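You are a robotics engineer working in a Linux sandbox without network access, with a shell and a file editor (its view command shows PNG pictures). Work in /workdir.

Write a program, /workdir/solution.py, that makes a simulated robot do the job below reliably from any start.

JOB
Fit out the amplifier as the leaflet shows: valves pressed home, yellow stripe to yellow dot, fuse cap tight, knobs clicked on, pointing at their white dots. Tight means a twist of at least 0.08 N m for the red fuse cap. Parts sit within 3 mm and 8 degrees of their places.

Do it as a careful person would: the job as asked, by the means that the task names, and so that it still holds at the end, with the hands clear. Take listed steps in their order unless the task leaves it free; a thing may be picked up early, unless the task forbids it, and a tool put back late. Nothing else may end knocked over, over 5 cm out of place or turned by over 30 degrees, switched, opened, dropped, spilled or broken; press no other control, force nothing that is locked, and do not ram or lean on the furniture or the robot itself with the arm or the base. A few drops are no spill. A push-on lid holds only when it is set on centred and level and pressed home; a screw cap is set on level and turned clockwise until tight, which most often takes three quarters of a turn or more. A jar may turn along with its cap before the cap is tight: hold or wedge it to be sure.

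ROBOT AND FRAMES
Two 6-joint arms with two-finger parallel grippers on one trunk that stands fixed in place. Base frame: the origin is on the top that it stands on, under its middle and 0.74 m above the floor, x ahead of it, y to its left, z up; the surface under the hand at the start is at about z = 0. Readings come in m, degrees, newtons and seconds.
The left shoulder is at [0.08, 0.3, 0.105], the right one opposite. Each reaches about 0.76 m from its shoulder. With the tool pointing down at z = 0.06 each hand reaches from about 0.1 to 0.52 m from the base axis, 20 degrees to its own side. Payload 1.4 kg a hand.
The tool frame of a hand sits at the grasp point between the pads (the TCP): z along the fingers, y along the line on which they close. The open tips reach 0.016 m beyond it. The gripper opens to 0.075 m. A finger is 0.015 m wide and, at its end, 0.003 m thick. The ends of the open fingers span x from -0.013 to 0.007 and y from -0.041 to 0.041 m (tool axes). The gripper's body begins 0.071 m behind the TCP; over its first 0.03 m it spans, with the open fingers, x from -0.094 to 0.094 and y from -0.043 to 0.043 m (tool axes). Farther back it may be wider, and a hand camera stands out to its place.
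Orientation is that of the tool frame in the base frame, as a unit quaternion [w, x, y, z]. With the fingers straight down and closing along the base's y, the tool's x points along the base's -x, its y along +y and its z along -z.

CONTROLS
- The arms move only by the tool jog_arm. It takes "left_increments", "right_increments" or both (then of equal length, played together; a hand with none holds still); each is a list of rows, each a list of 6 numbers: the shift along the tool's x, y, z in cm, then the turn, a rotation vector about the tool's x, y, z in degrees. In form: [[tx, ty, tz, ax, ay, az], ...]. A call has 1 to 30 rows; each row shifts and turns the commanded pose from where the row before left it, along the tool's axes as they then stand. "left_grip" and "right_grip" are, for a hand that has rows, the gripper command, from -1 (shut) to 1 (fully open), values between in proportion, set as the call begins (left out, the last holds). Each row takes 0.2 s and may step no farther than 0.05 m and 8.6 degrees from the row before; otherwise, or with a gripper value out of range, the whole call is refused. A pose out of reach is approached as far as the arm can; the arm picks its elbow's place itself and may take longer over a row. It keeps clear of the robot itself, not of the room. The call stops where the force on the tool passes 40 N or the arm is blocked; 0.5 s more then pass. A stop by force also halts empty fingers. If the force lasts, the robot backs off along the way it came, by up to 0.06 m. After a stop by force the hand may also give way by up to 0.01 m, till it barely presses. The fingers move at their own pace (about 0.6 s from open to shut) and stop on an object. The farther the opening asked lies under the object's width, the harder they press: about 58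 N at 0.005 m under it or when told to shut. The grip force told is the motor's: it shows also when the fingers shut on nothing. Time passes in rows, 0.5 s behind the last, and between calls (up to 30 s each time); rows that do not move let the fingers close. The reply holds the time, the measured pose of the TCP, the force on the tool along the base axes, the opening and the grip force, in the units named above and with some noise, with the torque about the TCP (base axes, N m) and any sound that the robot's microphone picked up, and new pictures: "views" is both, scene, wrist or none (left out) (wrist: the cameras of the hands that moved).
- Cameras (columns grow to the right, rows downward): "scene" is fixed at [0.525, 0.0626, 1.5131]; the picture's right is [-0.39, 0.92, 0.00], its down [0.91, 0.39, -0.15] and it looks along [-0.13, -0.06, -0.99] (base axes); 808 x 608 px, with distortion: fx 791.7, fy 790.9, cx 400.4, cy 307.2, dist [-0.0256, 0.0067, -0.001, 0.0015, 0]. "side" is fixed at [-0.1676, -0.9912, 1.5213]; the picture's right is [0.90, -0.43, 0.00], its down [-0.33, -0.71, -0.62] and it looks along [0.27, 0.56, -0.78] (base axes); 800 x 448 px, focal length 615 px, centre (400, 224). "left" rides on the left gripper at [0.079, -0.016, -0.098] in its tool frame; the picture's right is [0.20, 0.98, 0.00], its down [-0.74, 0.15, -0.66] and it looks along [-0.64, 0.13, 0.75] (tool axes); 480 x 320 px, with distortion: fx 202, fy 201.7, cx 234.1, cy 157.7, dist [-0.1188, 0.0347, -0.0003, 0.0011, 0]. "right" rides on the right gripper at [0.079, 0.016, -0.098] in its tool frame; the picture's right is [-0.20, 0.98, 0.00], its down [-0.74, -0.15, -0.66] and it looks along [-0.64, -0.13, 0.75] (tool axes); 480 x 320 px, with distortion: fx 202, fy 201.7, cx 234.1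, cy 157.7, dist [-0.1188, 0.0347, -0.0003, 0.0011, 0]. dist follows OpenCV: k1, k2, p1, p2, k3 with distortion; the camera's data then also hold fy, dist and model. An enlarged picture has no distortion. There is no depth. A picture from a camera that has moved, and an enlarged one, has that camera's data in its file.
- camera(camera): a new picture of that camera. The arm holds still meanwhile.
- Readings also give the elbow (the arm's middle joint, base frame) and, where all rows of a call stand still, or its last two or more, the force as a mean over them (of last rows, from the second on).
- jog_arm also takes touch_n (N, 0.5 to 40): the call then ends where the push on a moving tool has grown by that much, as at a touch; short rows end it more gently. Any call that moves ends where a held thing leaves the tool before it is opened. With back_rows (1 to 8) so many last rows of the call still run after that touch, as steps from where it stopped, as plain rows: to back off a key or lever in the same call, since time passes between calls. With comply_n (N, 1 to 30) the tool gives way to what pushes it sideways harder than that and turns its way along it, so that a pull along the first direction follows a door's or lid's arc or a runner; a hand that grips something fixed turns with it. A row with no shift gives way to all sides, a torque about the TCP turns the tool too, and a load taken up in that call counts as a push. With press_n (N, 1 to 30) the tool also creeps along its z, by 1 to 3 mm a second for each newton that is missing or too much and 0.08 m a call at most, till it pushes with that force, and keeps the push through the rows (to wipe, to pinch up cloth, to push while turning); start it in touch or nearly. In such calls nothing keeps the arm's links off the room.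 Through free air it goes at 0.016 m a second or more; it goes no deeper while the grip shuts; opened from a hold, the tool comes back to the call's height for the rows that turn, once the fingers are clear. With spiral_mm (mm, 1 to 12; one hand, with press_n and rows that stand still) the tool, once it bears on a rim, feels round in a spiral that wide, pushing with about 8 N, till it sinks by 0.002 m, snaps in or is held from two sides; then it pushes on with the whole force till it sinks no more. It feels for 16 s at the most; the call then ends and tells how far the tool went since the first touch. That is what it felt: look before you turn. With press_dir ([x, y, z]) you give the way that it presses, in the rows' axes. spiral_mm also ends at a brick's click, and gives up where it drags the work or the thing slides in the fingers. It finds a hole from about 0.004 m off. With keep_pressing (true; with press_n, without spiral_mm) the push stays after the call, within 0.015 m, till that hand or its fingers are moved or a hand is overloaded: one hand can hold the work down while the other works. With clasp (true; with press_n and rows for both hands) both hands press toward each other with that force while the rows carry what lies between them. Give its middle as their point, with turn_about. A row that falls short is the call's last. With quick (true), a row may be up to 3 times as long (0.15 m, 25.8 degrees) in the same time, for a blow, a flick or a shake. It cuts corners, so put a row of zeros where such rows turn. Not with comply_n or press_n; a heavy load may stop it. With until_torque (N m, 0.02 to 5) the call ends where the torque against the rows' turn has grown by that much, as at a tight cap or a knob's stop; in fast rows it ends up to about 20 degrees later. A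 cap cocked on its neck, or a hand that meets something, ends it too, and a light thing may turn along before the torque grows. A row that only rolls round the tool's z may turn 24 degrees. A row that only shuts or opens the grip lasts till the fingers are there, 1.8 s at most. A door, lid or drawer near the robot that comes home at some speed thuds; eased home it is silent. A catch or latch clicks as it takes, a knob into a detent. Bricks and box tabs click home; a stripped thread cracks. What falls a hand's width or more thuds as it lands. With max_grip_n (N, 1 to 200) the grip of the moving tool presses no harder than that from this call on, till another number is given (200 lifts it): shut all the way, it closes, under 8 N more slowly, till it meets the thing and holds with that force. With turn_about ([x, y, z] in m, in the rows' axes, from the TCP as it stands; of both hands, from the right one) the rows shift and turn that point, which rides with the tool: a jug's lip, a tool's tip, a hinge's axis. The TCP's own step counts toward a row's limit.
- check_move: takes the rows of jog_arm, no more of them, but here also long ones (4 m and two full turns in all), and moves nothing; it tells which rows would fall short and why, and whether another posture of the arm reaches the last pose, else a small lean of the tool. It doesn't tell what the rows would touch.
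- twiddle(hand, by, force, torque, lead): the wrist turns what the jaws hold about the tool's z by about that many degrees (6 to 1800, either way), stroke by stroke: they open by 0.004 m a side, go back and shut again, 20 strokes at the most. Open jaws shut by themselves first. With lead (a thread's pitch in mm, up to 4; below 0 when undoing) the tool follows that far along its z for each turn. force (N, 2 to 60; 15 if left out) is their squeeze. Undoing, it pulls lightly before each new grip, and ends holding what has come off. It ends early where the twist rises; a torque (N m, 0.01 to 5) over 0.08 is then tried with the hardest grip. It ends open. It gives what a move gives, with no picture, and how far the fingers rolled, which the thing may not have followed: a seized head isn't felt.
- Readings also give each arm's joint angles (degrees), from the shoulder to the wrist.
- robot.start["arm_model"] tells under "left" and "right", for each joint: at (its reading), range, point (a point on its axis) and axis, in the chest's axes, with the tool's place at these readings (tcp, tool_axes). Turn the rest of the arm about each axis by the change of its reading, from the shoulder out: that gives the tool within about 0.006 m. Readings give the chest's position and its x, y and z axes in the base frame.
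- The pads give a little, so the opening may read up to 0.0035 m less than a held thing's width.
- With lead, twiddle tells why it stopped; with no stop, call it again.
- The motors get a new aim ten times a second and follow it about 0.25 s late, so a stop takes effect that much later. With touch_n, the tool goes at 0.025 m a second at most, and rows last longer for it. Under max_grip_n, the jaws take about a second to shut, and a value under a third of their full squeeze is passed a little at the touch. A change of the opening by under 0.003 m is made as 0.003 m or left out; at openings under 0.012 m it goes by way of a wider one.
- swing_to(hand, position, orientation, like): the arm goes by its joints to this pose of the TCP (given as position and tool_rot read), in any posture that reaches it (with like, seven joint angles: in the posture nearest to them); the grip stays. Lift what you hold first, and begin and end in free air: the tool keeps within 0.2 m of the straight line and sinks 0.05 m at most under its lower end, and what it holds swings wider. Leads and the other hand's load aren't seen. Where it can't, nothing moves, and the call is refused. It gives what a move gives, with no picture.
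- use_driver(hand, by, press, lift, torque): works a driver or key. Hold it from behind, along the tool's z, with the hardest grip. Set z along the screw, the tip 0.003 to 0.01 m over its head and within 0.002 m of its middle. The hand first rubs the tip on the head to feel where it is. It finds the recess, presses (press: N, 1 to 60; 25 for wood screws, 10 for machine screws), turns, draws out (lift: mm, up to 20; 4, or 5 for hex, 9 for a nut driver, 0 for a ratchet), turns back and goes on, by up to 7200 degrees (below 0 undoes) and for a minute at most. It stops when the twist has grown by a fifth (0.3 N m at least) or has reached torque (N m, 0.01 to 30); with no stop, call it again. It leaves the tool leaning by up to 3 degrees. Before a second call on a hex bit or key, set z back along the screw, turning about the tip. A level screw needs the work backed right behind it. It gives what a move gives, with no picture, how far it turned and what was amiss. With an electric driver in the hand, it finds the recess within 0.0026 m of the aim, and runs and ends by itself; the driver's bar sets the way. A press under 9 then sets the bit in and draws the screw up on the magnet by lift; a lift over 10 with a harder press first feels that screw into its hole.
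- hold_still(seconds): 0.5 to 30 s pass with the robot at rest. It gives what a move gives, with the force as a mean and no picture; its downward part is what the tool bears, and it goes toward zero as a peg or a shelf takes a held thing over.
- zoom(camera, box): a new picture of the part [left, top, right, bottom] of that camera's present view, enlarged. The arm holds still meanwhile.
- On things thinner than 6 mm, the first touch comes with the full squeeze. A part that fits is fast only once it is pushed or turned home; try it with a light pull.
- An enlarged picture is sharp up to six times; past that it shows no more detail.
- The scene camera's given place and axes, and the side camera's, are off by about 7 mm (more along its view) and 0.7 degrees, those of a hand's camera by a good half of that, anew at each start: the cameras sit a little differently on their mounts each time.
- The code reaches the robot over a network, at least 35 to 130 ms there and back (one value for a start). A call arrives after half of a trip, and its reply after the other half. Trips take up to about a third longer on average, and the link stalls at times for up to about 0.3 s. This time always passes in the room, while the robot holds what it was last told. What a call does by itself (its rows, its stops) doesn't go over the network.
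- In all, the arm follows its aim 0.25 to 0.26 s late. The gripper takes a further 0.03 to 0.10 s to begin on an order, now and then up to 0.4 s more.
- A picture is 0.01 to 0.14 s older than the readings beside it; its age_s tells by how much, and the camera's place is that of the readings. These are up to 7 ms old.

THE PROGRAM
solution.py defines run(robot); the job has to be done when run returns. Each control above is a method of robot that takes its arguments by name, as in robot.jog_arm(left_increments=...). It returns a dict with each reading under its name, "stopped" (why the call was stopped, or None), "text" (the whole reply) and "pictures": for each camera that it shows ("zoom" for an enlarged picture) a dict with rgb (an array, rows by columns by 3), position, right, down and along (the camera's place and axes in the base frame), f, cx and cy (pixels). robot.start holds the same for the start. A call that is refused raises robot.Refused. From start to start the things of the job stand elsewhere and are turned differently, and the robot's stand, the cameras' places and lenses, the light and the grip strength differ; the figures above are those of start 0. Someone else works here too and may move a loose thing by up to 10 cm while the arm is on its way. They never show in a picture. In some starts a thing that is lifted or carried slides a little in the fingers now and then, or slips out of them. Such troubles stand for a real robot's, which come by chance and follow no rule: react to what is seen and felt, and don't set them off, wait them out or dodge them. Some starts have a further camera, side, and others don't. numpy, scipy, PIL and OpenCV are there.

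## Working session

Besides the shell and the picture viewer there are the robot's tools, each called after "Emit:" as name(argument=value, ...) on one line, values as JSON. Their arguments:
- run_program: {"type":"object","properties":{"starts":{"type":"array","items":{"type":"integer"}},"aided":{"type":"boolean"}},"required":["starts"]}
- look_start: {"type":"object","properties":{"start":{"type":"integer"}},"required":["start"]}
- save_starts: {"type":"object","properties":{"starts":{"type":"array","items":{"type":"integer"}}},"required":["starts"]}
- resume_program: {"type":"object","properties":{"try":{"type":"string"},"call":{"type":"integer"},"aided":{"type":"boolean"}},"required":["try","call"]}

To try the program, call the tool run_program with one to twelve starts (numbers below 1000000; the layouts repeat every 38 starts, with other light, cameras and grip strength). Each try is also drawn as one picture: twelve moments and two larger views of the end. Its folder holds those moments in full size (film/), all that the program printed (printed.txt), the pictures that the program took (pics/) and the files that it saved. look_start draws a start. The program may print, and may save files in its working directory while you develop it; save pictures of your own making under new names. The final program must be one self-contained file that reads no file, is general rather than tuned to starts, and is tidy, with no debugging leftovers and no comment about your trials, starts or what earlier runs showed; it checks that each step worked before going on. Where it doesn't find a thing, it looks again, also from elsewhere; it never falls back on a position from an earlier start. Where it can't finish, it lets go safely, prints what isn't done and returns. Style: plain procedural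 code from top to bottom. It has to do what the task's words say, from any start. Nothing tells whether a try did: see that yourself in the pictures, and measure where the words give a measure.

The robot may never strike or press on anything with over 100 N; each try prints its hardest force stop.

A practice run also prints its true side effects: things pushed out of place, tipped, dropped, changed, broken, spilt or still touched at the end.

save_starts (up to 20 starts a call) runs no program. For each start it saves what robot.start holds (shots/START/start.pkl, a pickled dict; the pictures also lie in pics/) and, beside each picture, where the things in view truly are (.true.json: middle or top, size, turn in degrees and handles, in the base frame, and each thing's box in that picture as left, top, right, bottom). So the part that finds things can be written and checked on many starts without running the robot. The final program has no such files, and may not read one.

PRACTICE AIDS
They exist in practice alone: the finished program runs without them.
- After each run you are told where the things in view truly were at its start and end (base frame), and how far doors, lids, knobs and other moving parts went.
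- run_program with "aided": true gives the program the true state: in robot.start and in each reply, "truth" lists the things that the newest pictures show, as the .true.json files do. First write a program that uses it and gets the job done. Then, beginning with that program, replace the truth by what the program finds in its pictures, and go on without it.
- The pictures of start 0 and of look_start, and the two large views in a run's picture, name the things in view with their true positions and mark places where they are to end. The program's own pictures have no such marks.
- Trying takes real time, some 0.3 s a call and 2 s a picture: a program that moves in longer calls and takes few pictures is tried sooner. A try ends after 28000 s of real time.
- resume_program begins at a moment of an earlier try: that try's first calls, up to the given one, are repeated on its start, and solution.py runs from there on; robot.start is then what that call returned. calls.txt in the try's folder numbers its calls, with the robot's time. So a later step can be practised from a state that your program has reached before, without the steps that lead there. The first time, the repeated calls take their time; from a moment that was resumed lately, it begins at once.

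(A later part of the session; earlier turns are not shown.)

```bash
cd /workdir; cat src/h_survey.py src/z_run.py src/y_setup.py
```

```text
# ---------------------------------------------------------------- taking stock

PARTS = [kind for kind in STOCK if kind not in HOLES]
BELIEF = dict.fromkeys(PARTS, 0.36) | {"can": 0.45, "tall": 0.38}  # the least score of a part that is truly there


def close_look(hand, item):
    return look(hand, around(corners(item), 8 * MM))


def forget(item):
    S.things, S.last_seen = [other for other in S.things if other is not item], item.pose[:3, 3]
    S.strayed.add(item.kind)


def refute(item):
    """Forget a thing that was never there, and do not find it there again."""
    S.things = [other for other in S.things if other is not item]
    S.ghosts.append(item)


def lookouts(target, distances, flattest):
    """A hand, the nearer if it can, and safe joint readings from which its camera sees a point."""
    for count, farther, enough in ((6000, 0.0, 20), (30000, 0.08, 20), (30000, 0.16, 1)):
        for hand in nearer_first(target):
            balls, things = load_balls(hand), S.things + arm_things(OTHER[hand], parked(OTHER[hand]))
            choices = viewpoints(hand, target, (distances[0], distances[1] + farther), flattest, count, 20 * DEG)
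            choices = choices[lowest(hand, choices, balls) > HEADROOM][:300]
            choices = choices[clearance(hand, choices, balls, things) > 0.03]
            if len(choices) >= enough:
                park(OTHER[hand])
                return hand, choices
    return None, None


def identify(item, views, height):
    """Fit a part to close views, as another kind of valve or the other way up if that suits them better."""
    trials, strayed = [stand_in(item)], item.kind in S.strayed and not item.home
    if item.kind in VALVES and not tipped(item.pose) and not item.home:
        trials = [stand_in(item, kind=kind) for kind in VALVES]
    elif item.kind == "can" and strayed:
        trials.append(stand_in(item, pose=reversed_pose("can", item.pose)))
    scores = [refit(trial, views, 2 * MM, height + slack(item) * (len(views) > 1)) for trial in trials]
    item.kind, item.pose = trials[np.argmax(scores)].kind, trials[np.argmax(scores)].pose
    item.scores = scores  # dev
    if (item.kind in BORES and strayed and turn_right_way(item, views)) or max(scores) <= 0.6:
        return settle(item, views, 2.5 * MM, height + slack(item))
    return max(scores)


def inspect(item, height=0.0):
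    """Look at a part from side after side till its kind, pose and mark are known; forget it if it is not there.

    Returns how well the pictures agree with it.  A doubt of its `height` may be given.
    """
    lies = tipped(item.pose)
    hand, choices = lookouts(middle(item), (0.2, 0.32), (65 if lies or item.kind in VALVES else 45) * DEG)
    item.checked = True
    if not hand:
        return 0.0
    if lies and item.kind not in VALVES:  # its ends tell which way round it lies
        band = carry(item.pose, rings(1, [-8, HEIGHT[item.kind] / MM + 8]))
    else:
        band = carry(item.pose, rings(SOLIDS[item.kind][0][2] / MM + 2, [11 if item.kind in VALVES else 17], 24))
    rays = unit(hand_camera(hand, choices)[:, None, :3, 3] - band)
    steps = band[:, None] + rays[:, :, None] * np.geomspace(3 * MM, 0.12, 12)[:, None]
    shown = np.maximum((rays * unit(band - band.mean(0))).sum(-1), 0) ** 0.5
    shown *= gap(steps, 0.0, solid_things(item), 0.0, 0.0) > -MM
    seen, views = np.zeros(len(band)), []
    while len(views) < 4:
        weights = np.r_[1 + 20 * (item.mark == "rough"), np.ones(len(band) - 1)]  # the stripe should be at the first
        best = (np.maximum(shown - seen, 0) @ weights - 0.7 * length(choices - S.arm[hand].aim)).argmax()
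        seen = np.maximum(seen, shown[best])
        travel(hand, choices[best])
        views.append(look(hand, around(corners(item), 0.02)))
        score = identify(item, views, height)
        before = item.pose
        found = item.kind in MARKED and any([measure_spin(item, view) for view in views])
        steps = -round(heading(inverse(before) @ item.pose) / (15 * DEG))
        shown, seen = np.roll(shown, steps, 1), np.roll(seen, steps)
        to_see = shown[:, 0].max() > 0.6 > seen[0] if item.mark == "rough" else (shown - seen).max() > 0.5
        belief = 0.51 if lies and item.kind == "can" else BELIEF[item.kind]
        enough = len(views) > max(lies, score < 0.5, 2 * (belief - 0.05 < score < max(belief, 0.48)))
        if enough and (item.kind not in MARKED or item.mark == "exact" or not to_see or score < belief):
            break
    if not found and (item.mark == "unseen" or seen[0] > 0.6):
        hidden = ndimage.gaussian_filter1d(seen, 3, mode="wrap").argmin()
        item.pose, item.mark = item.pose @ turn(2, hidden * 15 * DEG), "unseen"
    log('inspect', item.kind, len(views), [round(v, 2) for v in item.scores], round(score, 2), item.mark, getattr(item, 'profile', 0), getattr(item, 'signs', ''), versus(item, views[-1]))  # dev
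    keep_views('insp', views if score < 0.45 or 0.2 < lean(item.pose) < (1.2 if item.kind in VALVES else 4) else [], item)  # dev
    if score < belief and not item.home:
        refute(item)
    return score


def scan(views):
    """Add the missing things that these views show."""
    first = not hasattr(S, 'scanned'); S.scanned = True  # dev
    find(views, HOLES, 0.4)
    find(views, PARTS, 0.5)
    if any(map(missing, VALVES)):
        find_in_holes(views)
    find(views, PARTS, 0.38, odd=True)
    keep_views('scan', views if first or views[0].camera != 'scene' else [])  # dev
    log('scan', views[0].camera, ' '.join('%s%d' % (item.kind[:2], 100 * getattr(item, 'score', 0)) for item in S.things if item.kind in PARTS and not item.checked), 'missing', [kind for kind in STOCK if missing(kind)])  # dev


def inspect_new():
    new = [item for item in S.things if item.kind in PARTS and not item.checked]
    for item in sorted(new, key=lambda item: -item.pose[1, 3]):
        inspect(item)


def overview(swing=125):
    """Take stock with the scene camera, the arms out of the way, and look closely at what is new; returns the view."""
    for hand in SIDE:
        park(hand, swing)
    views = [look("scene")]
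    for hand in filter(lambda hand: S.arm[hand].held, SIDE):
        S.arm[hand].held.pose = held_pose(hand)
    for item in solid_things(*(arm.held for arm in S.arm.values())):
        if item.kind in STOCK and not item.home and in_sight(views[0], corners(item), solid_things(item)).mean() > 0.5:
            trial = stand_in(item)
            score = refit(trial, [closer(views, item)], 1.5 * MM)
            if score < 0.3 or length(middle(trial) - middle(item)) > 6 * MM:
                log('gone', item.kind, round(score, 2), length(middle(trial) - middle(item)) * 1000, versus(item))  # dev
                forget(item)
    scan(views)
    if swing == 125:
        map_clutter(views[0])
    inspect_new()
    return views[0]


def survey(kinds):
    """Take stock; while things of these kinds are missing, look again from elsewhere."""
    view = overview()
    if any(map(missing, kinds)):
        overview(50)
    spots = lattice(np.arange(0.08, 0.66, 0.18), np.arange(-0.6, 0.65, 0.2), [0.02])
    things = solid_things() + fixed_things()
    hidden = np.array([1 - in_sight(view, spot + rings(60, [0]), things).mean() for spot in spots])
    for spot in [S.last_seen * [1, 1, 0.5], *spots[np.argsort(length(spots - S.last_seen) - 0.4 * hidden)]]:
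        hand, choices = lookouts(spot, (0.3, 0.4), 45 * DEG) if any(map(missing, kinds)) else (None, None)
        if hand:
            travel(hand, choices[length(choices - S.arm[hand].aim).argmin()])
            scan([look(hand)])
            inspect_new()
    if any(map(missing, kinds)):
        S.ghosts, S.strayed = [], S.strayed | set(filter(missing, kinds))
    map_clutter(view)


def draw_back(hand):
    """Get a hand clear after a setback, and see whether it still holds its part."""
    arm = S.arm[hand]
    if arm.held:
        send(hand, [arm.aim] * 4)
        if not holds(hand, arm.route.width - 3 * MM):
            log('LOST', arm.held.kind)  # dev
            forget(arm.held)
            arm.held = None
    if arm.refuge is not None and length((tool(hand) - arm.refuge)[:3, 3]) > 6 * MM:
        refuge, arm.refuge = arm.refuge, None
        glide(hand, refuge)


def loose(kind):
    return [item for item in S.things if item.kind == kind and not item.home]


def urgency(item):
    """A leaning valve may topple, and a standing one is in the way of those that lie."""
    return np.interp(lean(item.pose) / DEG, (5, 12, 45, 80), (0, 2, 2, -2))


def fetch(kind, seat):
    """Take up one of the loose parts of a kind; a wedged one is gripped askew or first dragged clear."""
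    inspect_new()
    if not loose(kind):
        raise Setback(f"no {NAMES[kind]} is to be seen")
    options = [(taking_costs(item, item.pose).min(), item) for item in loose(kind)]
    for cost, item in sorted(options, key=lambda option: option[0] / 2 - urgency(option[1])):
        if cost > (4.5 if item.drags < 2 else 99) and abs(item.pose[2, 2]) < 0.35:
            askew, aside = plan_askew(item, seat), plan_drag(item)
            log('=== wedged', kind, 'cost %.1f' % cost, 'askew', askew and askew.cost, 'drag', aside and aside.cost, 'at', middle(item) * 100)  # dev
            if askew and askew.cost < min(cost, aside.cost + 2 * item.drags if aside else np.inf):
                log('=== askew', askew.hand, to_vector(askew.skew) * np.repeat([1000, 1 / DEG], 3), (item.pose @ askew.skew @ askew.grip)[:3, 2], askew.opening * 1000, askew.width * 1000)  # dev
                return pick_up(askew)
            if aside and aside.cost < 2 * cost:
                log('=== drag', aside.hand, aside.move * 1000, (item.pose @ aside.grip)[:3, 2], aside.opening * 1000)  # dev
                return drag(aside)
        route = plan(item, seat)
        if route:
            log('=== leg', kind, route.hand, 'cost %.1f' % route.cost, 'at', middle(item) * 100, 'lean', round(lean(item.pose) / DEG), item.mark, 'tilt', round(180 - lean(route.grip) / DEG), 'h', round(carry(route.grip, 7 * MM * UP)[2] * 1000), 'open', round(route.opening * 1000), 't', round(S.reply['t']))  # dev
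            return pick_up(route)
    raise Setback(f"no {NAMES[kind]} can be reached")


def fitted(kind, seat):
    return next((item for item in S.things
                 if item.home and item.kind == kind and length((item.pose - seat)[:2, 3]) < 5 * MM), None)


def fit_part(kind, seat):
    """Bring one part of a kind to a seat, with new grips where needed and a new look round after each setback."""
    setbacks, upset = 0, False
    for _ in range(24):
        try:
            if upset:
                for hand in SIDE:
                    draw_back(hand)
                survey([kind])
                upset = False
            checkpoint('leg')  # dev
            holding = [arm.route for arm in S.arm.values() if arm.held]
            if holding:
                put_down(holding[0])
            elif not fitted(kind, seat):
                fetch(kind, seat)
            elif kind == "cap" and not S.tight:
                screw_on(fitted(kind, seat))
            else:
                return
        except TROUBLES as trouble:
            log('SETBACK', str(trouble)[:150], '' if isinstance(trouble, Setback) else traceback.format_exc())  # dev
            setbacks, upset = setbacks + (1 if loose(kind) or fitted(kind, seat) else 2), True
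            if setbacks > PATIENCE:
                raise
            report(f"{trouble}; looking again")
    raise Setback(f"no grip takes the {NAMES[kind]} to its seat")


def persist(step, *arguments):
    """Do a step of the preparation; after a setback draw back and begin it anew."""
    for _ in range(2):
        try:
            return step(*arguments)
        except TROUBLES as trouble:
            log('SETBACK', str(trouble)[:150], '' if isinstance(trouble, Setback) else traceback.format_exc())  # dev
            report(f"{trouble}; trying again")
            for hand in SIDE:
                draw_back(hand)
    return step(*arguments)


def prepare():
    """Clear the view, fix the frame, calibrate both arms and take stock."""
    for hand in SIDE:
        stand_clear(hand)
    persist(find_chassis)
    for hand in SIDE:
        persist(calibrate, hand)
        persist(park, hand)
    checkpoint('cal')  # dev
    persist(survey, STOCK)


def withdraw(hand):
    """Put down what a hand still holds, and park it."""
    arm = S.arm[hand]
    for _ in range(4):
        try:
            draw_back(hand)
            if arm.held:
                arm.route.tries = max(arm.route.tries, 2)
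                put_down(arm.route)
            return park(hand)
        except TROUBLES as trouble:
            report(trouble)


def run(robot):
    set_up(robot)
    steps = seats()
    try:
        prepare()
        while steps:
            kind, seat = steps[0]
            fit_part(kind, S.chassis.pose @ seat)
            report(f"fitted a {NAMES[kind]}")
            steps.pop(0)
    except TROUBLES as trouble:
        report(f"stopped, as {trouble}. Not fitted: {', '.join(NAMES[kind] for kind, _ in steps)}.")
    for hand in SIDE:
        withdraw(hand)


# ---------------------------------------------------------------- the job

PATIENCE = 7  # setbacks with one part before giving up; finding none of its kind counts double
TROUBLES = Setback, ValueError  # a fit to a picture that shows nothing of use may fail with the latter


def report(news):
    print(f"{S.reply['t']:.0f} s: {news}")


def set_up(robot):
    S.robot, S.things, S.shunned, S.ghosts, S.random = robot, [], [], [], np.random.default_rng(0)
    S.lens, S.clicked, S.tight, S.strayed = robot.start["pictures"], False, False, set()
    S.scene_pose = stated_pose(S.lens["scene"])
    S.arm = {hand: SimpleNamespace(errors=USUAL_ERRORS.copy(), sightings=[], held=None, asked=0.075, refuge=None,
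                                   mount=inverse(read_pose(robot.start, hand))
                                   @ stated_pose(robot.start["pictures"][hand])) for hand in SIDE}
    take_in(robot.start)
    for arm in S.arm.values():
        arm.aim = arm.joints


def stand_clear(hand):
    """Lift the hand from among the parts at the start and swing it out of the way."""
    aim = S.arm[hand].aim
    pose, swing = link_frames(hand, aim)[6], turn(2, aim[0])
    aims = []
    for part in np.linspace(0.2, 1, 5):
        raised = swing @ turn(1, -35 * DEG * part) @ inverse(swing) @ pose
        raised[:3, 3] = pose[:3, 3] + 0.13 * part * UP
        aims.append(nominal_joints(hand, raised)[0])
    send(hand, aims + [np.r_[aim[0], parked(hand)[1:]], parked(hand), parked(hand)])


def find_chassis():
    """Fix the frame: find the chassis and the leaflet, and locate the scene camera against the chassis."""
    for swing in (125, 90, 60):
        view = look("scene")
        rough, _ = socket_pattern(view, shift([0.4, 0, 0]), 0.4, np.arange(0, 360, 2) * DEG)
        close = look("scene", corners(thing("chassis", rough)))
        pose = chassis_from(close, rough, 0.03)
        located = pose is not None and locate_camera(close, pose, (0.01, 0.7 * DEG))
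        if located:
            S.chassis, S.scene_pose, view.pose = thing("chassis", pose), located[0], located[0]
            S.things, S.last_seen = [S.chassis, thing("leaflet", find_leaflet(view))], pose[:3, 3]
            return
        for hand in SIDE:
            park(hand, swing - 30)
    raise Setback("the amplifier is not to be seen")
```

```bash
cd /workdir; cat src/g_planning.py
```

```text
# ---------------------------------------------------------------- choosing grips and places

# Ways to grip each part: at which height, how far toward the fingertips, how wide it is there (mm), and a cost.
GRIPS = {"tall": [(38, 7, 29, 0), (52, 7, 29, 0), (66, 7, 29, 0), (52, 11.5, 29, 1), (11, 11.5, 32, 1)],
         "short": [(38, 7, 28, 0), (38, 11.5, 28, 1), (11, 11.5, 32, 1)],
         "fat": [(58, 5, 44, 0), (58, 11, 44, 1), (11, 11.5, 32, 1.5)],
         "can": [(52, 7, 39, 0), (67, 7, 39, 0), (14, 7, 39, 3)],
         "fuse": [(28, 11, 6, 0), (26, 16.5, 6, 8), (26, 19.5, 6, 8), (26, 21.5, 6, 8)],
         "cap": [(19, 9, 26, 0), (13, 11, 26, 3), (7, 9, 26, 3)],
         "knob": [(12, 9, 24, 0), (9, 12, 24, 3), (6, 9, 24, 3)]}
SQUEEZE = {"tall": 50, "short": 50, "fat": 50, "can": 11, "fuse": 18, "cap": 28, "knob": 50}  # N
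# Leans in degrees at which a part may be let go on the table.  From a slant a knob or a cap settles on a face.
RELEASES = {"tall": (92,), "short": (97,), "fat": (98,), "can": (90,), "fuse": (90,),
            "cap": (103, 26), "knob": (103, 26)}
STEPS = 36
SPINS = np.arange(STEPS) * 2 * np.pi / STEPS
TILTS = np.array([0, 10, 20, 32, 45, 56, 67, 78, 90, 105, 120, 135, 148]) * DEG
MARKED = VALVES + ("knob",)  # parts whose spin matters
# How far above its seat a part first touches the chassis, and where else it may catch on the way down (mm).
LEDGES = {"tall": (13,), "short": (13,), "fat": (13,), "can": (72, 35, 14), "fuse": (18,),
          "cap": (17, 7), "knob": (12,)}


def grip_families(kind):
    """For each way to grip a part: tool poses in its frame by azimuth and tilt, the width, and the cost."""
    families = []
    for height, depth, width, cost in GRIPS[kind]:
        grips = shift(height * MM * UP) @ turn(1, np.pi + np.r_[TILTS, -TILTS[1:]]) @ shift(-depth * MM * UP)
        balls = np.vstack([finger_balls((width + 1) * MM), body_balls("left")])
        grips = grips[(solid_distance(SOLIDS[kind], carry(grips, balls[:, :3])) > balls[:, 3]).all(1)]
        families.append((turn(2, SPINS)[:, None] @ grips, width * MM, cost))
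    return families


def backed_off(hand, kind, poses, grips):
    """Tool poses from which open fingers slide straight onto a part; pitched outward where the wrist needs it."""
    down, across = np.maximum(-grips[..., 2, 2], 1e-3), np.maximum(length(grips[..., :2, 2]), 1e-3)
    over_top = (HEIGHT[kind] + 10 * MM + 6 * MM * across - carry(grips, FINGERTIP)[..., 2]) / down
    distance = np.minimum(over_top, (GRIPS[kind][0][2] / 2 + 12) * MM / across + 10 * MM)
    plain = poses @ grips @ shift(np.multiply.outer(-distance, UP))
    tip = carry(plain, FINGERTIP)
    pivot = shift(tip) @ turn(2, np.arctan2(*(tip - shoulder(hand)).T[1::-1]).T)
    pitched = pivot @ turn(1, -12 * DEG) @ inverse(pivot) @ plain
    return np.where((joints_for(hand, plain)[1] > 5 * DEG)[..., None, None], plain, pitched)


def grip_costs(hand, item, poses, grips, rise, opening):
    """How awkward it is to take or leave a part at poses with grips; infinite where it cannot be done.

    The part has to `rise` straight up, and the fingers need room to stand at an `opening`.
    Grips that are only planned need more room, as they never come out quite so.
    """
    actual = item is S.arm[hand].held and grips.ndim == 2
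    least_room, least_gap = (0.7 * DEG, 0.2 * MM) if actual else (2.5 * DEG, 1.2 * MM)
    poses, grips = np.broadcast_arrays(poses, grips)
    tools = poses @ grips
    costs, able = np.full(tools.shape[:-2], np.inf), nominal_joints(hand, tools)[1] & (tools[..., 2, 2] < 0.3)
    able &= (carry(tools, body_balls(hand)[:, :3])[..., 2] > 0.01).all(-1)
    tools, backed = tools[able], backed_off(hand, item.kind, poses[able], grips[able])
    joints, room = joints_for(hand, np.stack([tools, backed, lifted(tools, rise)]))
    room = np.minimum(room, 82 * DEG - np.abs(joints[..., 4])).min(0)
    free = np.where((room > least_room) & (np.ptp(joints, axis=0).max(-1) < 50 * DEG), np.inf, 0.0)
    things = [other for other in S.things if other is not item] + arm_things(OTHER[hand], parked(OTHER[hand]))
    for along in (0.0, 1.0, 0.5):
        left = free > least_gap
        rows = joints[0][left] + along * (joints[1][left] - joints[0][left])
        gaps = clearance(hand, rows, finger_balls(opening), things, 0.012)
        free[left] = np.minimum(free[left], gaps - 3 * MM * along)
    found = np.maximum(1.5 - room / (7 * DEG), 0) ** 2 + np.maximum(1.6 - free / (5 * MM), 0) ** 2
    for rows in joints[:2, free > least_gap]:
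        found[free > least_gap] += np.clip(2 - own_gap(hand, rows, finger_balls(opening)) / 0.015, 0, 2)
    for failed in S.shunned:
        apart = np.linalg.norm((tools - failed)[:, :3], axis=1) @ [0, 1, 2, 50]
        found += 4 * np.exp(-apart ** 2)
    costs[able] = np.where(free > least_gap, found, np.inf)
    return costs


def leaving_costs(hand, item, sites, grips, width):
    """Costs, by site, spin and grip, of setting a part down; the first site is its seat in the amplifier."""
    tilt = np.arccos(np.clip(-grips[..., 2, 2], -1, 1))
    costs = []
    for number, site in enumerate(sites):
        poses = site @ turn(2, SPINS) if grips.ndim == 2 else site
        rise = (7 + LEDGES[item.kind][0]) * MM if number == 0 else 0.02
        slant = tilt / (30 * DEG) if number == 0 else tilt / (90 * DEG) * (lean(site) < 1)
        costs.append(grip_costs(hand, item, poses, grips, rise, width + 8 * MM) + slant ** 2)
    return np.array(costs)


def table_spots(item, count):
    """Free places on the table, spread out: for each hand in turn a roomy one near the amplifier."""
    spots = lattice(np.arange(0.1, 0.5, 0.02), np.arange(-0.54, 0.55, 0.02), [0])
    others = [other for other in S.things if other is not item] + fixed_things()
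    room = gap(spots[:, None] + 0.02 * UP, 0.0, others, -1.0, 0.1) - HEIGHT[item.kind] / 2
    merit, chosen = 12 * np.minimum(room, 0.04) - length(spots - S.chassis.pose[:3, 3]) - np.abs(spots[:, 1]), []
    for hand in list(SIDE) * (count // 2):
        fit = (room > 0.022) & (np.abs(length((spots - shoulder(hand))[:, :2]) - 0.33) < 0.14)
        if fit.any():
            chosen.append(spots[fit][merit[fit].argmax()])
            room[length(spots - chosen[-1]) < 0.07] = 0
    return chosen


def resting_sites(item, choice):
    """Poses in which a part may be set down on its way: none, upright ones, or also lying ones."""
    sites = []
    if choice > 0 and item.kind in VALVES:
        others = [other for other in solid_things(item) if other.kind not in HOLES]
        sites += [hole for hole in holes() if overlap("can", hole, others) < 0]
    elif choice > 0 and item.kind == "fuse":
        sites += [block.pose @ shift(FUSE_HOLE - 14 * MM * UP) for block in S.things if block.kind == "small block"]
    elif choice > 0:
        sites += [shift(spot) for spot in table_spots(item, 6)]
    if choice > 1:
        sites += [shift(spot + 2 * MM * UP) @ turn(2, angle) @ resting(item.kind, tilt * DEG)
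                  for spot in table_spots(item, 6) for angle in SPINS[::6] for tilt in RELEASES[item.kind]]
    return sites


def prospects(item, seat, choice):
    """Sites for a part, and the costs of the rest of its way: from each site and spin, and from each grip.

    A valve is seated only once its stripe has shown plainly, in the hand or standing in a block, and any other
    part only once it has stood upright.  So the costs by hand and grip come twice: sure of the part, and unsure.
    """
    sites, families = [seat] + resting_sites(item, choice), grip_families(item.kind)
    costs = np.concatenate([np.stack([leaving_costs(hand, item, sites, grips, width) + cost / 2 for hand in SIDE], 1)
                            for grips, width, cost in families], -1).astype(np.float32)
    doubled = np.concatenate([costs, costs], 2)
    spun = [doubled[:, :, k:k + STEPS] for k in range(STEPS)]  # spin, site, hand, azimuth, tilt
    remaining = np.full((len(sites), STEPS), np.inf, np.float32)
    remaining[0, :1 if item.kind in MARKED else STEPS] = 0
    seating = np.min([some[0] + rest for some, rest in zip(spun, remaining[0])], 0)
    cameras = carry(np.concatenate([grips for grips, _, _ in families], 1), S.arm["left"].mount[:3, 3] * [1, 0, 1])
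    in_hand = (unit(cameras - np.array([16, 0, 11]) * MM)[..., 0] > 0.33) & (item.kind in VALVES)
    toward = [unit(shoulder(nearer_first(site[:3, 3])[0]) - site[:3, 3]) for site in sites]
    on_site = np.array([(((site @ turn(2, SPINS))[:, :3, 0] @ way > 0.3) | (item.kind not in VALVES)) & (lean(site) < 1)
                        for site, way in zip(sites, toward)])
    for _ in range(5):
        detour = np.min([(some[1:] + rest[1:, None, None, None]).min(0, initial=np.inf)
                         for some, rest in zip(spun, remaining.T)], 0)
        sure = np.minimum(detour, seating)
        unsure = np.where(in_hand, sure, detour)
        for spin, some in enumerate(spun):
            onward = np.where(on_site[1:, spin, None, None, None], sure, unsure)
            remaining[1:, spin] = 3 + (some[1:] + onward).min((1, 2, 3))
    return SimpleNamespace(sites=sites, remaining=remaining, seating=seating, sure=sure, unsure=unsure)


def nearer_first(point):
    return sorted(SIDE, key=lambda hand: length(point - shoulder(hand)))


PLAYS = (7 * MM, 3.5 * MM)  # room on either side between the open fingers and a part


def taking_costs(item, pose):
    """Costs, by play, hand, azimuth and tilt, of taking a part up from a pose."""
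    families = grip_families(item.kind)
    return np.array([[np.hstack([grip_costs(hand, item, pose, grips, 0.022, width + 2 * play) + cost / 2
                                 for grips, width, cost in families]) + (play < 5 * MM) for hand in SIDE]
                     for play in PLAYS])


def room_round(item, poses):
    """The gap that a part would have to other things at each of these poses."""
    balls, others = part_balls(item.kind), [other for other in S.things if other is not item] + fixed_things()
    return gap(carry(poses, balls[:, :3]), balls[:, 3], others, -1.0)


def new_route(cost, item, seat, hand, grip, width, opening, direct=False, skew=np.eye(4)):
    """How a part is to be taken: `direct` if straight to its seat; the closing fingers move it by `skew`."""
    return SimpleNamespace(cost=cost, item=item, seat=seat, hand=hand, grip=grip, width=width, opening=opening,
                           direct=direct, skew=skew, fallen=item.kind not in VALVES and lean(item.pose) > 1, tries=0)


def plan(item, seat):
    """The first grip on the cheapest way to a part's seat, with set-downs and new grips where needed."""
    taking = taking_costs(item, item.pose)
    known = lean(item.pose) < 1 and (item.mark == "exact" or item.kind not in VALVES)
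    if not np.isfinite(taking).any():
        return None
    for choice in range(3):
        ahead = prospects(item, seat, choice)
        total = taking + np.minimum(ahead.sure if known else ahead.unsure, 60)  # with no way in sight, move it anyhow
        if total.min() < taking.min() + 4 + 7 * choice:
            break
    play, hand, azimuth, tilt = best = np.unravel_index(total.argmin(), total.shape)
    grip, width = [(grip, width) for grips, width, _ in grip_families(item.kind) for grip in grips[azimuth]][tilt]
    return new_route(total.min(), item, seat, list(SIDE)[hand], grip, width, width + 2 * PLAYS[play],
                     direct=known and ahead.seating[best[1:]] <= ahead.sure[best[1:]])


def plan_askew(item, seat):
    """A grip that comes down askew or off centre on a wedged lying part; the closing fingers draw it into line."""
    across, routes = unit(np.cross(UP, item.pose[:3, 2])), []
    least_room = min(room_round(item, item.pose[None])[0], 0) - 2 * MM
    for (grips, width, extra), (height, *_) in zip(grip_families(item.kind), GRIPS[item.kind]):
        pivot = carry(item.pose, height * MM * UP)
        for angle, aside in lattice(np.arange(-40, 41, 10) * DEG, np.arange(-14, 15, 7) * MM):
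            pose = shift(pivot + aside * across) @ turn(2, angle) @ shift(-pivot) @ item.pose
            level = grips[np.abs((pose @ grips)[..., 2, 1]) < 0.36]
            opening = min((width + 26 * MM * abs(np.sin(angle))) / np.cos(angle) + 2 * abs(aside) + 7 * MM, 0.075)
            if not len(level) or room_round(item, pose[None])[0] < least_room:
                continue
            for hand in SIDE:  # with a stand-in, the open fingers have to clear the part itself as well
                costs = grip_costs(hand, stand_in(item), pose, level, 0.022, opening)
                cost = costs.min() + extra / 2 + (angle / (20 * DEG)) ** 2 + (aside / 0.01) ** 2
                routes.append(new_route(cost, item, seat, hand, level[costs.argmin()], width, opening,
                                        skew=inverse(item.pose) @ pose))
    return min(routes, key=lambda route: route.cost, default=None)


def cradles(item):
    """Tool poses, in a lying part's frame, in which half open fingertips rest on it; with the opening and a cost."""
    for height, width in sorted({(height * MM, width * MM) for height, _, width, _ in GRIPS[item.kind]}):
        for part, cost in ((0.75, 0.0), (0.5, 1.0)):
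            roll, slant, flip = lattice(np.arange(-30, 31, 10) * DEG, np.arange(-60, 61, 15) * DEG, (0, np.pi)).T
            outward = np.sqrt(1 - part ** 2) * width / 2 + 6 * MM * np.abs(np.sin(slant))
            tips = np.outer(outward, [1, 0, 0]) + height * UP
            grips = (turn(2, np.arctan2(*item.pose[2, 1::-1]) + roll) @ shift(tips) @ turn(1, slant - np.pi / 2)
                     @ turn(2, flip) @ shift(-FINGERTIP))
            yield grips, part * width, cost + (roll / (25 * DEG)) ** 2 + (slant / (60 * DEG)) ** 2


def plan_drag(item):
    """A way to drag a lying part over the table to where the fingers get round it."""
    directions = turn(2, SPINS + heading(item.pose @ turn(1, -np.pi / 2)))[:, None, :3, 0]
    moves = np.arange(0, 0.14, 0.012)[:, None] * directions
    poses = shift(moves) @ item.pose
    room = room_round(item, poses)
    ways = np.where(np.minimum.accumulate(room, 1) > min(room[0, 0], 2 * MM) - 2 * MM, length(moves) / 0.04, np.inf)
    options = []
    for hand in SIDE:
        for grips, opening, extra in cradles(item):
            costs = grip_costs(hand, item, item.pose, grips, 0.01, opening) + extra
            options += [(costs[k], hand, grips[k], opening, extra[k]) for k in np.flatnonzero(costs < np.inf)]
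    options = sorted(options, key=lambda option: option[0])[:12]
    if not options:
        return None
    along = np.array([np.maximum.accumulate(grip_costs(hand, item, poses, grip, 0.01, opening), 1) + more
                      for _, hand, grip, opening, more in options])
    totals, tried = along.min(0) + ways + np.maximum(3 - room / (8 * MM), 0) ** 2, []
    totals[:, :2] = np.inf
    while np.isfinite(totals).any() and len(tried) < 10:
        way, step = np.unravel_index(totals.argmin(), totals.shape)
        tried.append((totals[way, step] + 2 * min(taking_costs(item, poses[way, step]).min(), 15), way, step))
        totals[length(moves - moves[way, step]) < 0.02] = np.inf
    if not tried:
        return None
    cost, way, step = min(tried)
    _, hand, grip, opening, _ = options[along[:, way, step].argmin()]
    return SimpleNamespace(cost=cost, item=item, hand=hand, grip=grip, opening=opening, move=moves[way, step])


def choose_place(route):
    """The best pose in which to leave the part as it is now held, and whether that is its seat.

    After two failures the seat is left for another grip, after three only the table will do.
    """
    item, grip = route.item, inverse(S.arm[route.hand].hold)
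    unready = route.tries > 2 or route.fallen or (item.kind in MARKED and item.mark != "exact")
    for choice in range(3):
        ahead = prospects(item, route.seat, choice)
        sites, remaining = ahead.sites, ahead.remaining
        remaining[1:] = np.minimum(remaining[1:], 99)
        remaining[0] += np.inf if unready else 0
        remaining[[route.tries > 3 and in_block(item.kind, site) is not None for site in sites]] = np.inf
        total = leaving_costs(route.hand, item, sites, grip, route.width) + remaining
        site, spin = np.unravel_index(total.argmin(), total.shape)
        if total.min() < (4 + 7 * choice if choice < 2 else np.inf):
            return sites[site] @ turn(2, SPINS[spin]), site == 0
    return any_place(route), False


def any_place(route):
    """A pose in which to leave a part low over the table, leaning as it now hangs in the fingers."""
    hand, item, arm = route.hand, route.item, S.arm[route.hand]
    pose = tool(hand) @ arm.hold
    pose = shift([-pose[0, 3], -pose[1, 3], 3 * MM - lowest(hand, arm.joints, load_balls(hand))]) @ pose
    poses = np.concatenate([shift(spot) @ turn(2, SPINS) @ pose for spot in table_spots(item, 20)])
    costs = grip_costs(hand, item, poses, inverse(arm.hold), 0.02, route.width + 8 * MM)
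    if not np.isfinite(costs).any():
        raise Setback(f"there is no place for the {NAMES[item.kind]}")
    route.tries = max(route.tries, 4)
    return poses[costs.argmin()]


def in_block(kind, pose):
    """The block in which a part at this pose stands, if any."""
    blocks = [item for item in S.things if item.kind in HOLES]
    return next((block for block in blocks if overlap(kind, lifted(pose, -0.02), [block]) > 0), None)


NAMES = {"tall": "tall valve", "short": "short valve", "fat": "fat valve", "can": "screening can", "fuse": "fuse",
         "cap": "fuse cap", "knob": "knob"}


def seats():
    """The parts' kinds and seats, in the chassis frame, in the order of the leaflet's steps."""
    valves = zip(["tall"] * 4 + ["fat"] + ["short"] * 2, shift(SOCKETS) @ turn(2, -np.pi / 2))
    cans = [("can", shift([x, y, PLATE])) for x, y, _ in SOCKETS[5:]]
    fuse = [("fuse", shift(HOLDER - 18 * MM * UP)), ("cap", shift(HOLDER - 7 * MM * UP))]
    knobs = [("knob", shift(shaft - 12 * MM * UP) @ turn(2, np.pi / 2)) for shaft in SHAFTS]
    return list(valves) + cans + fuse + knobs
```

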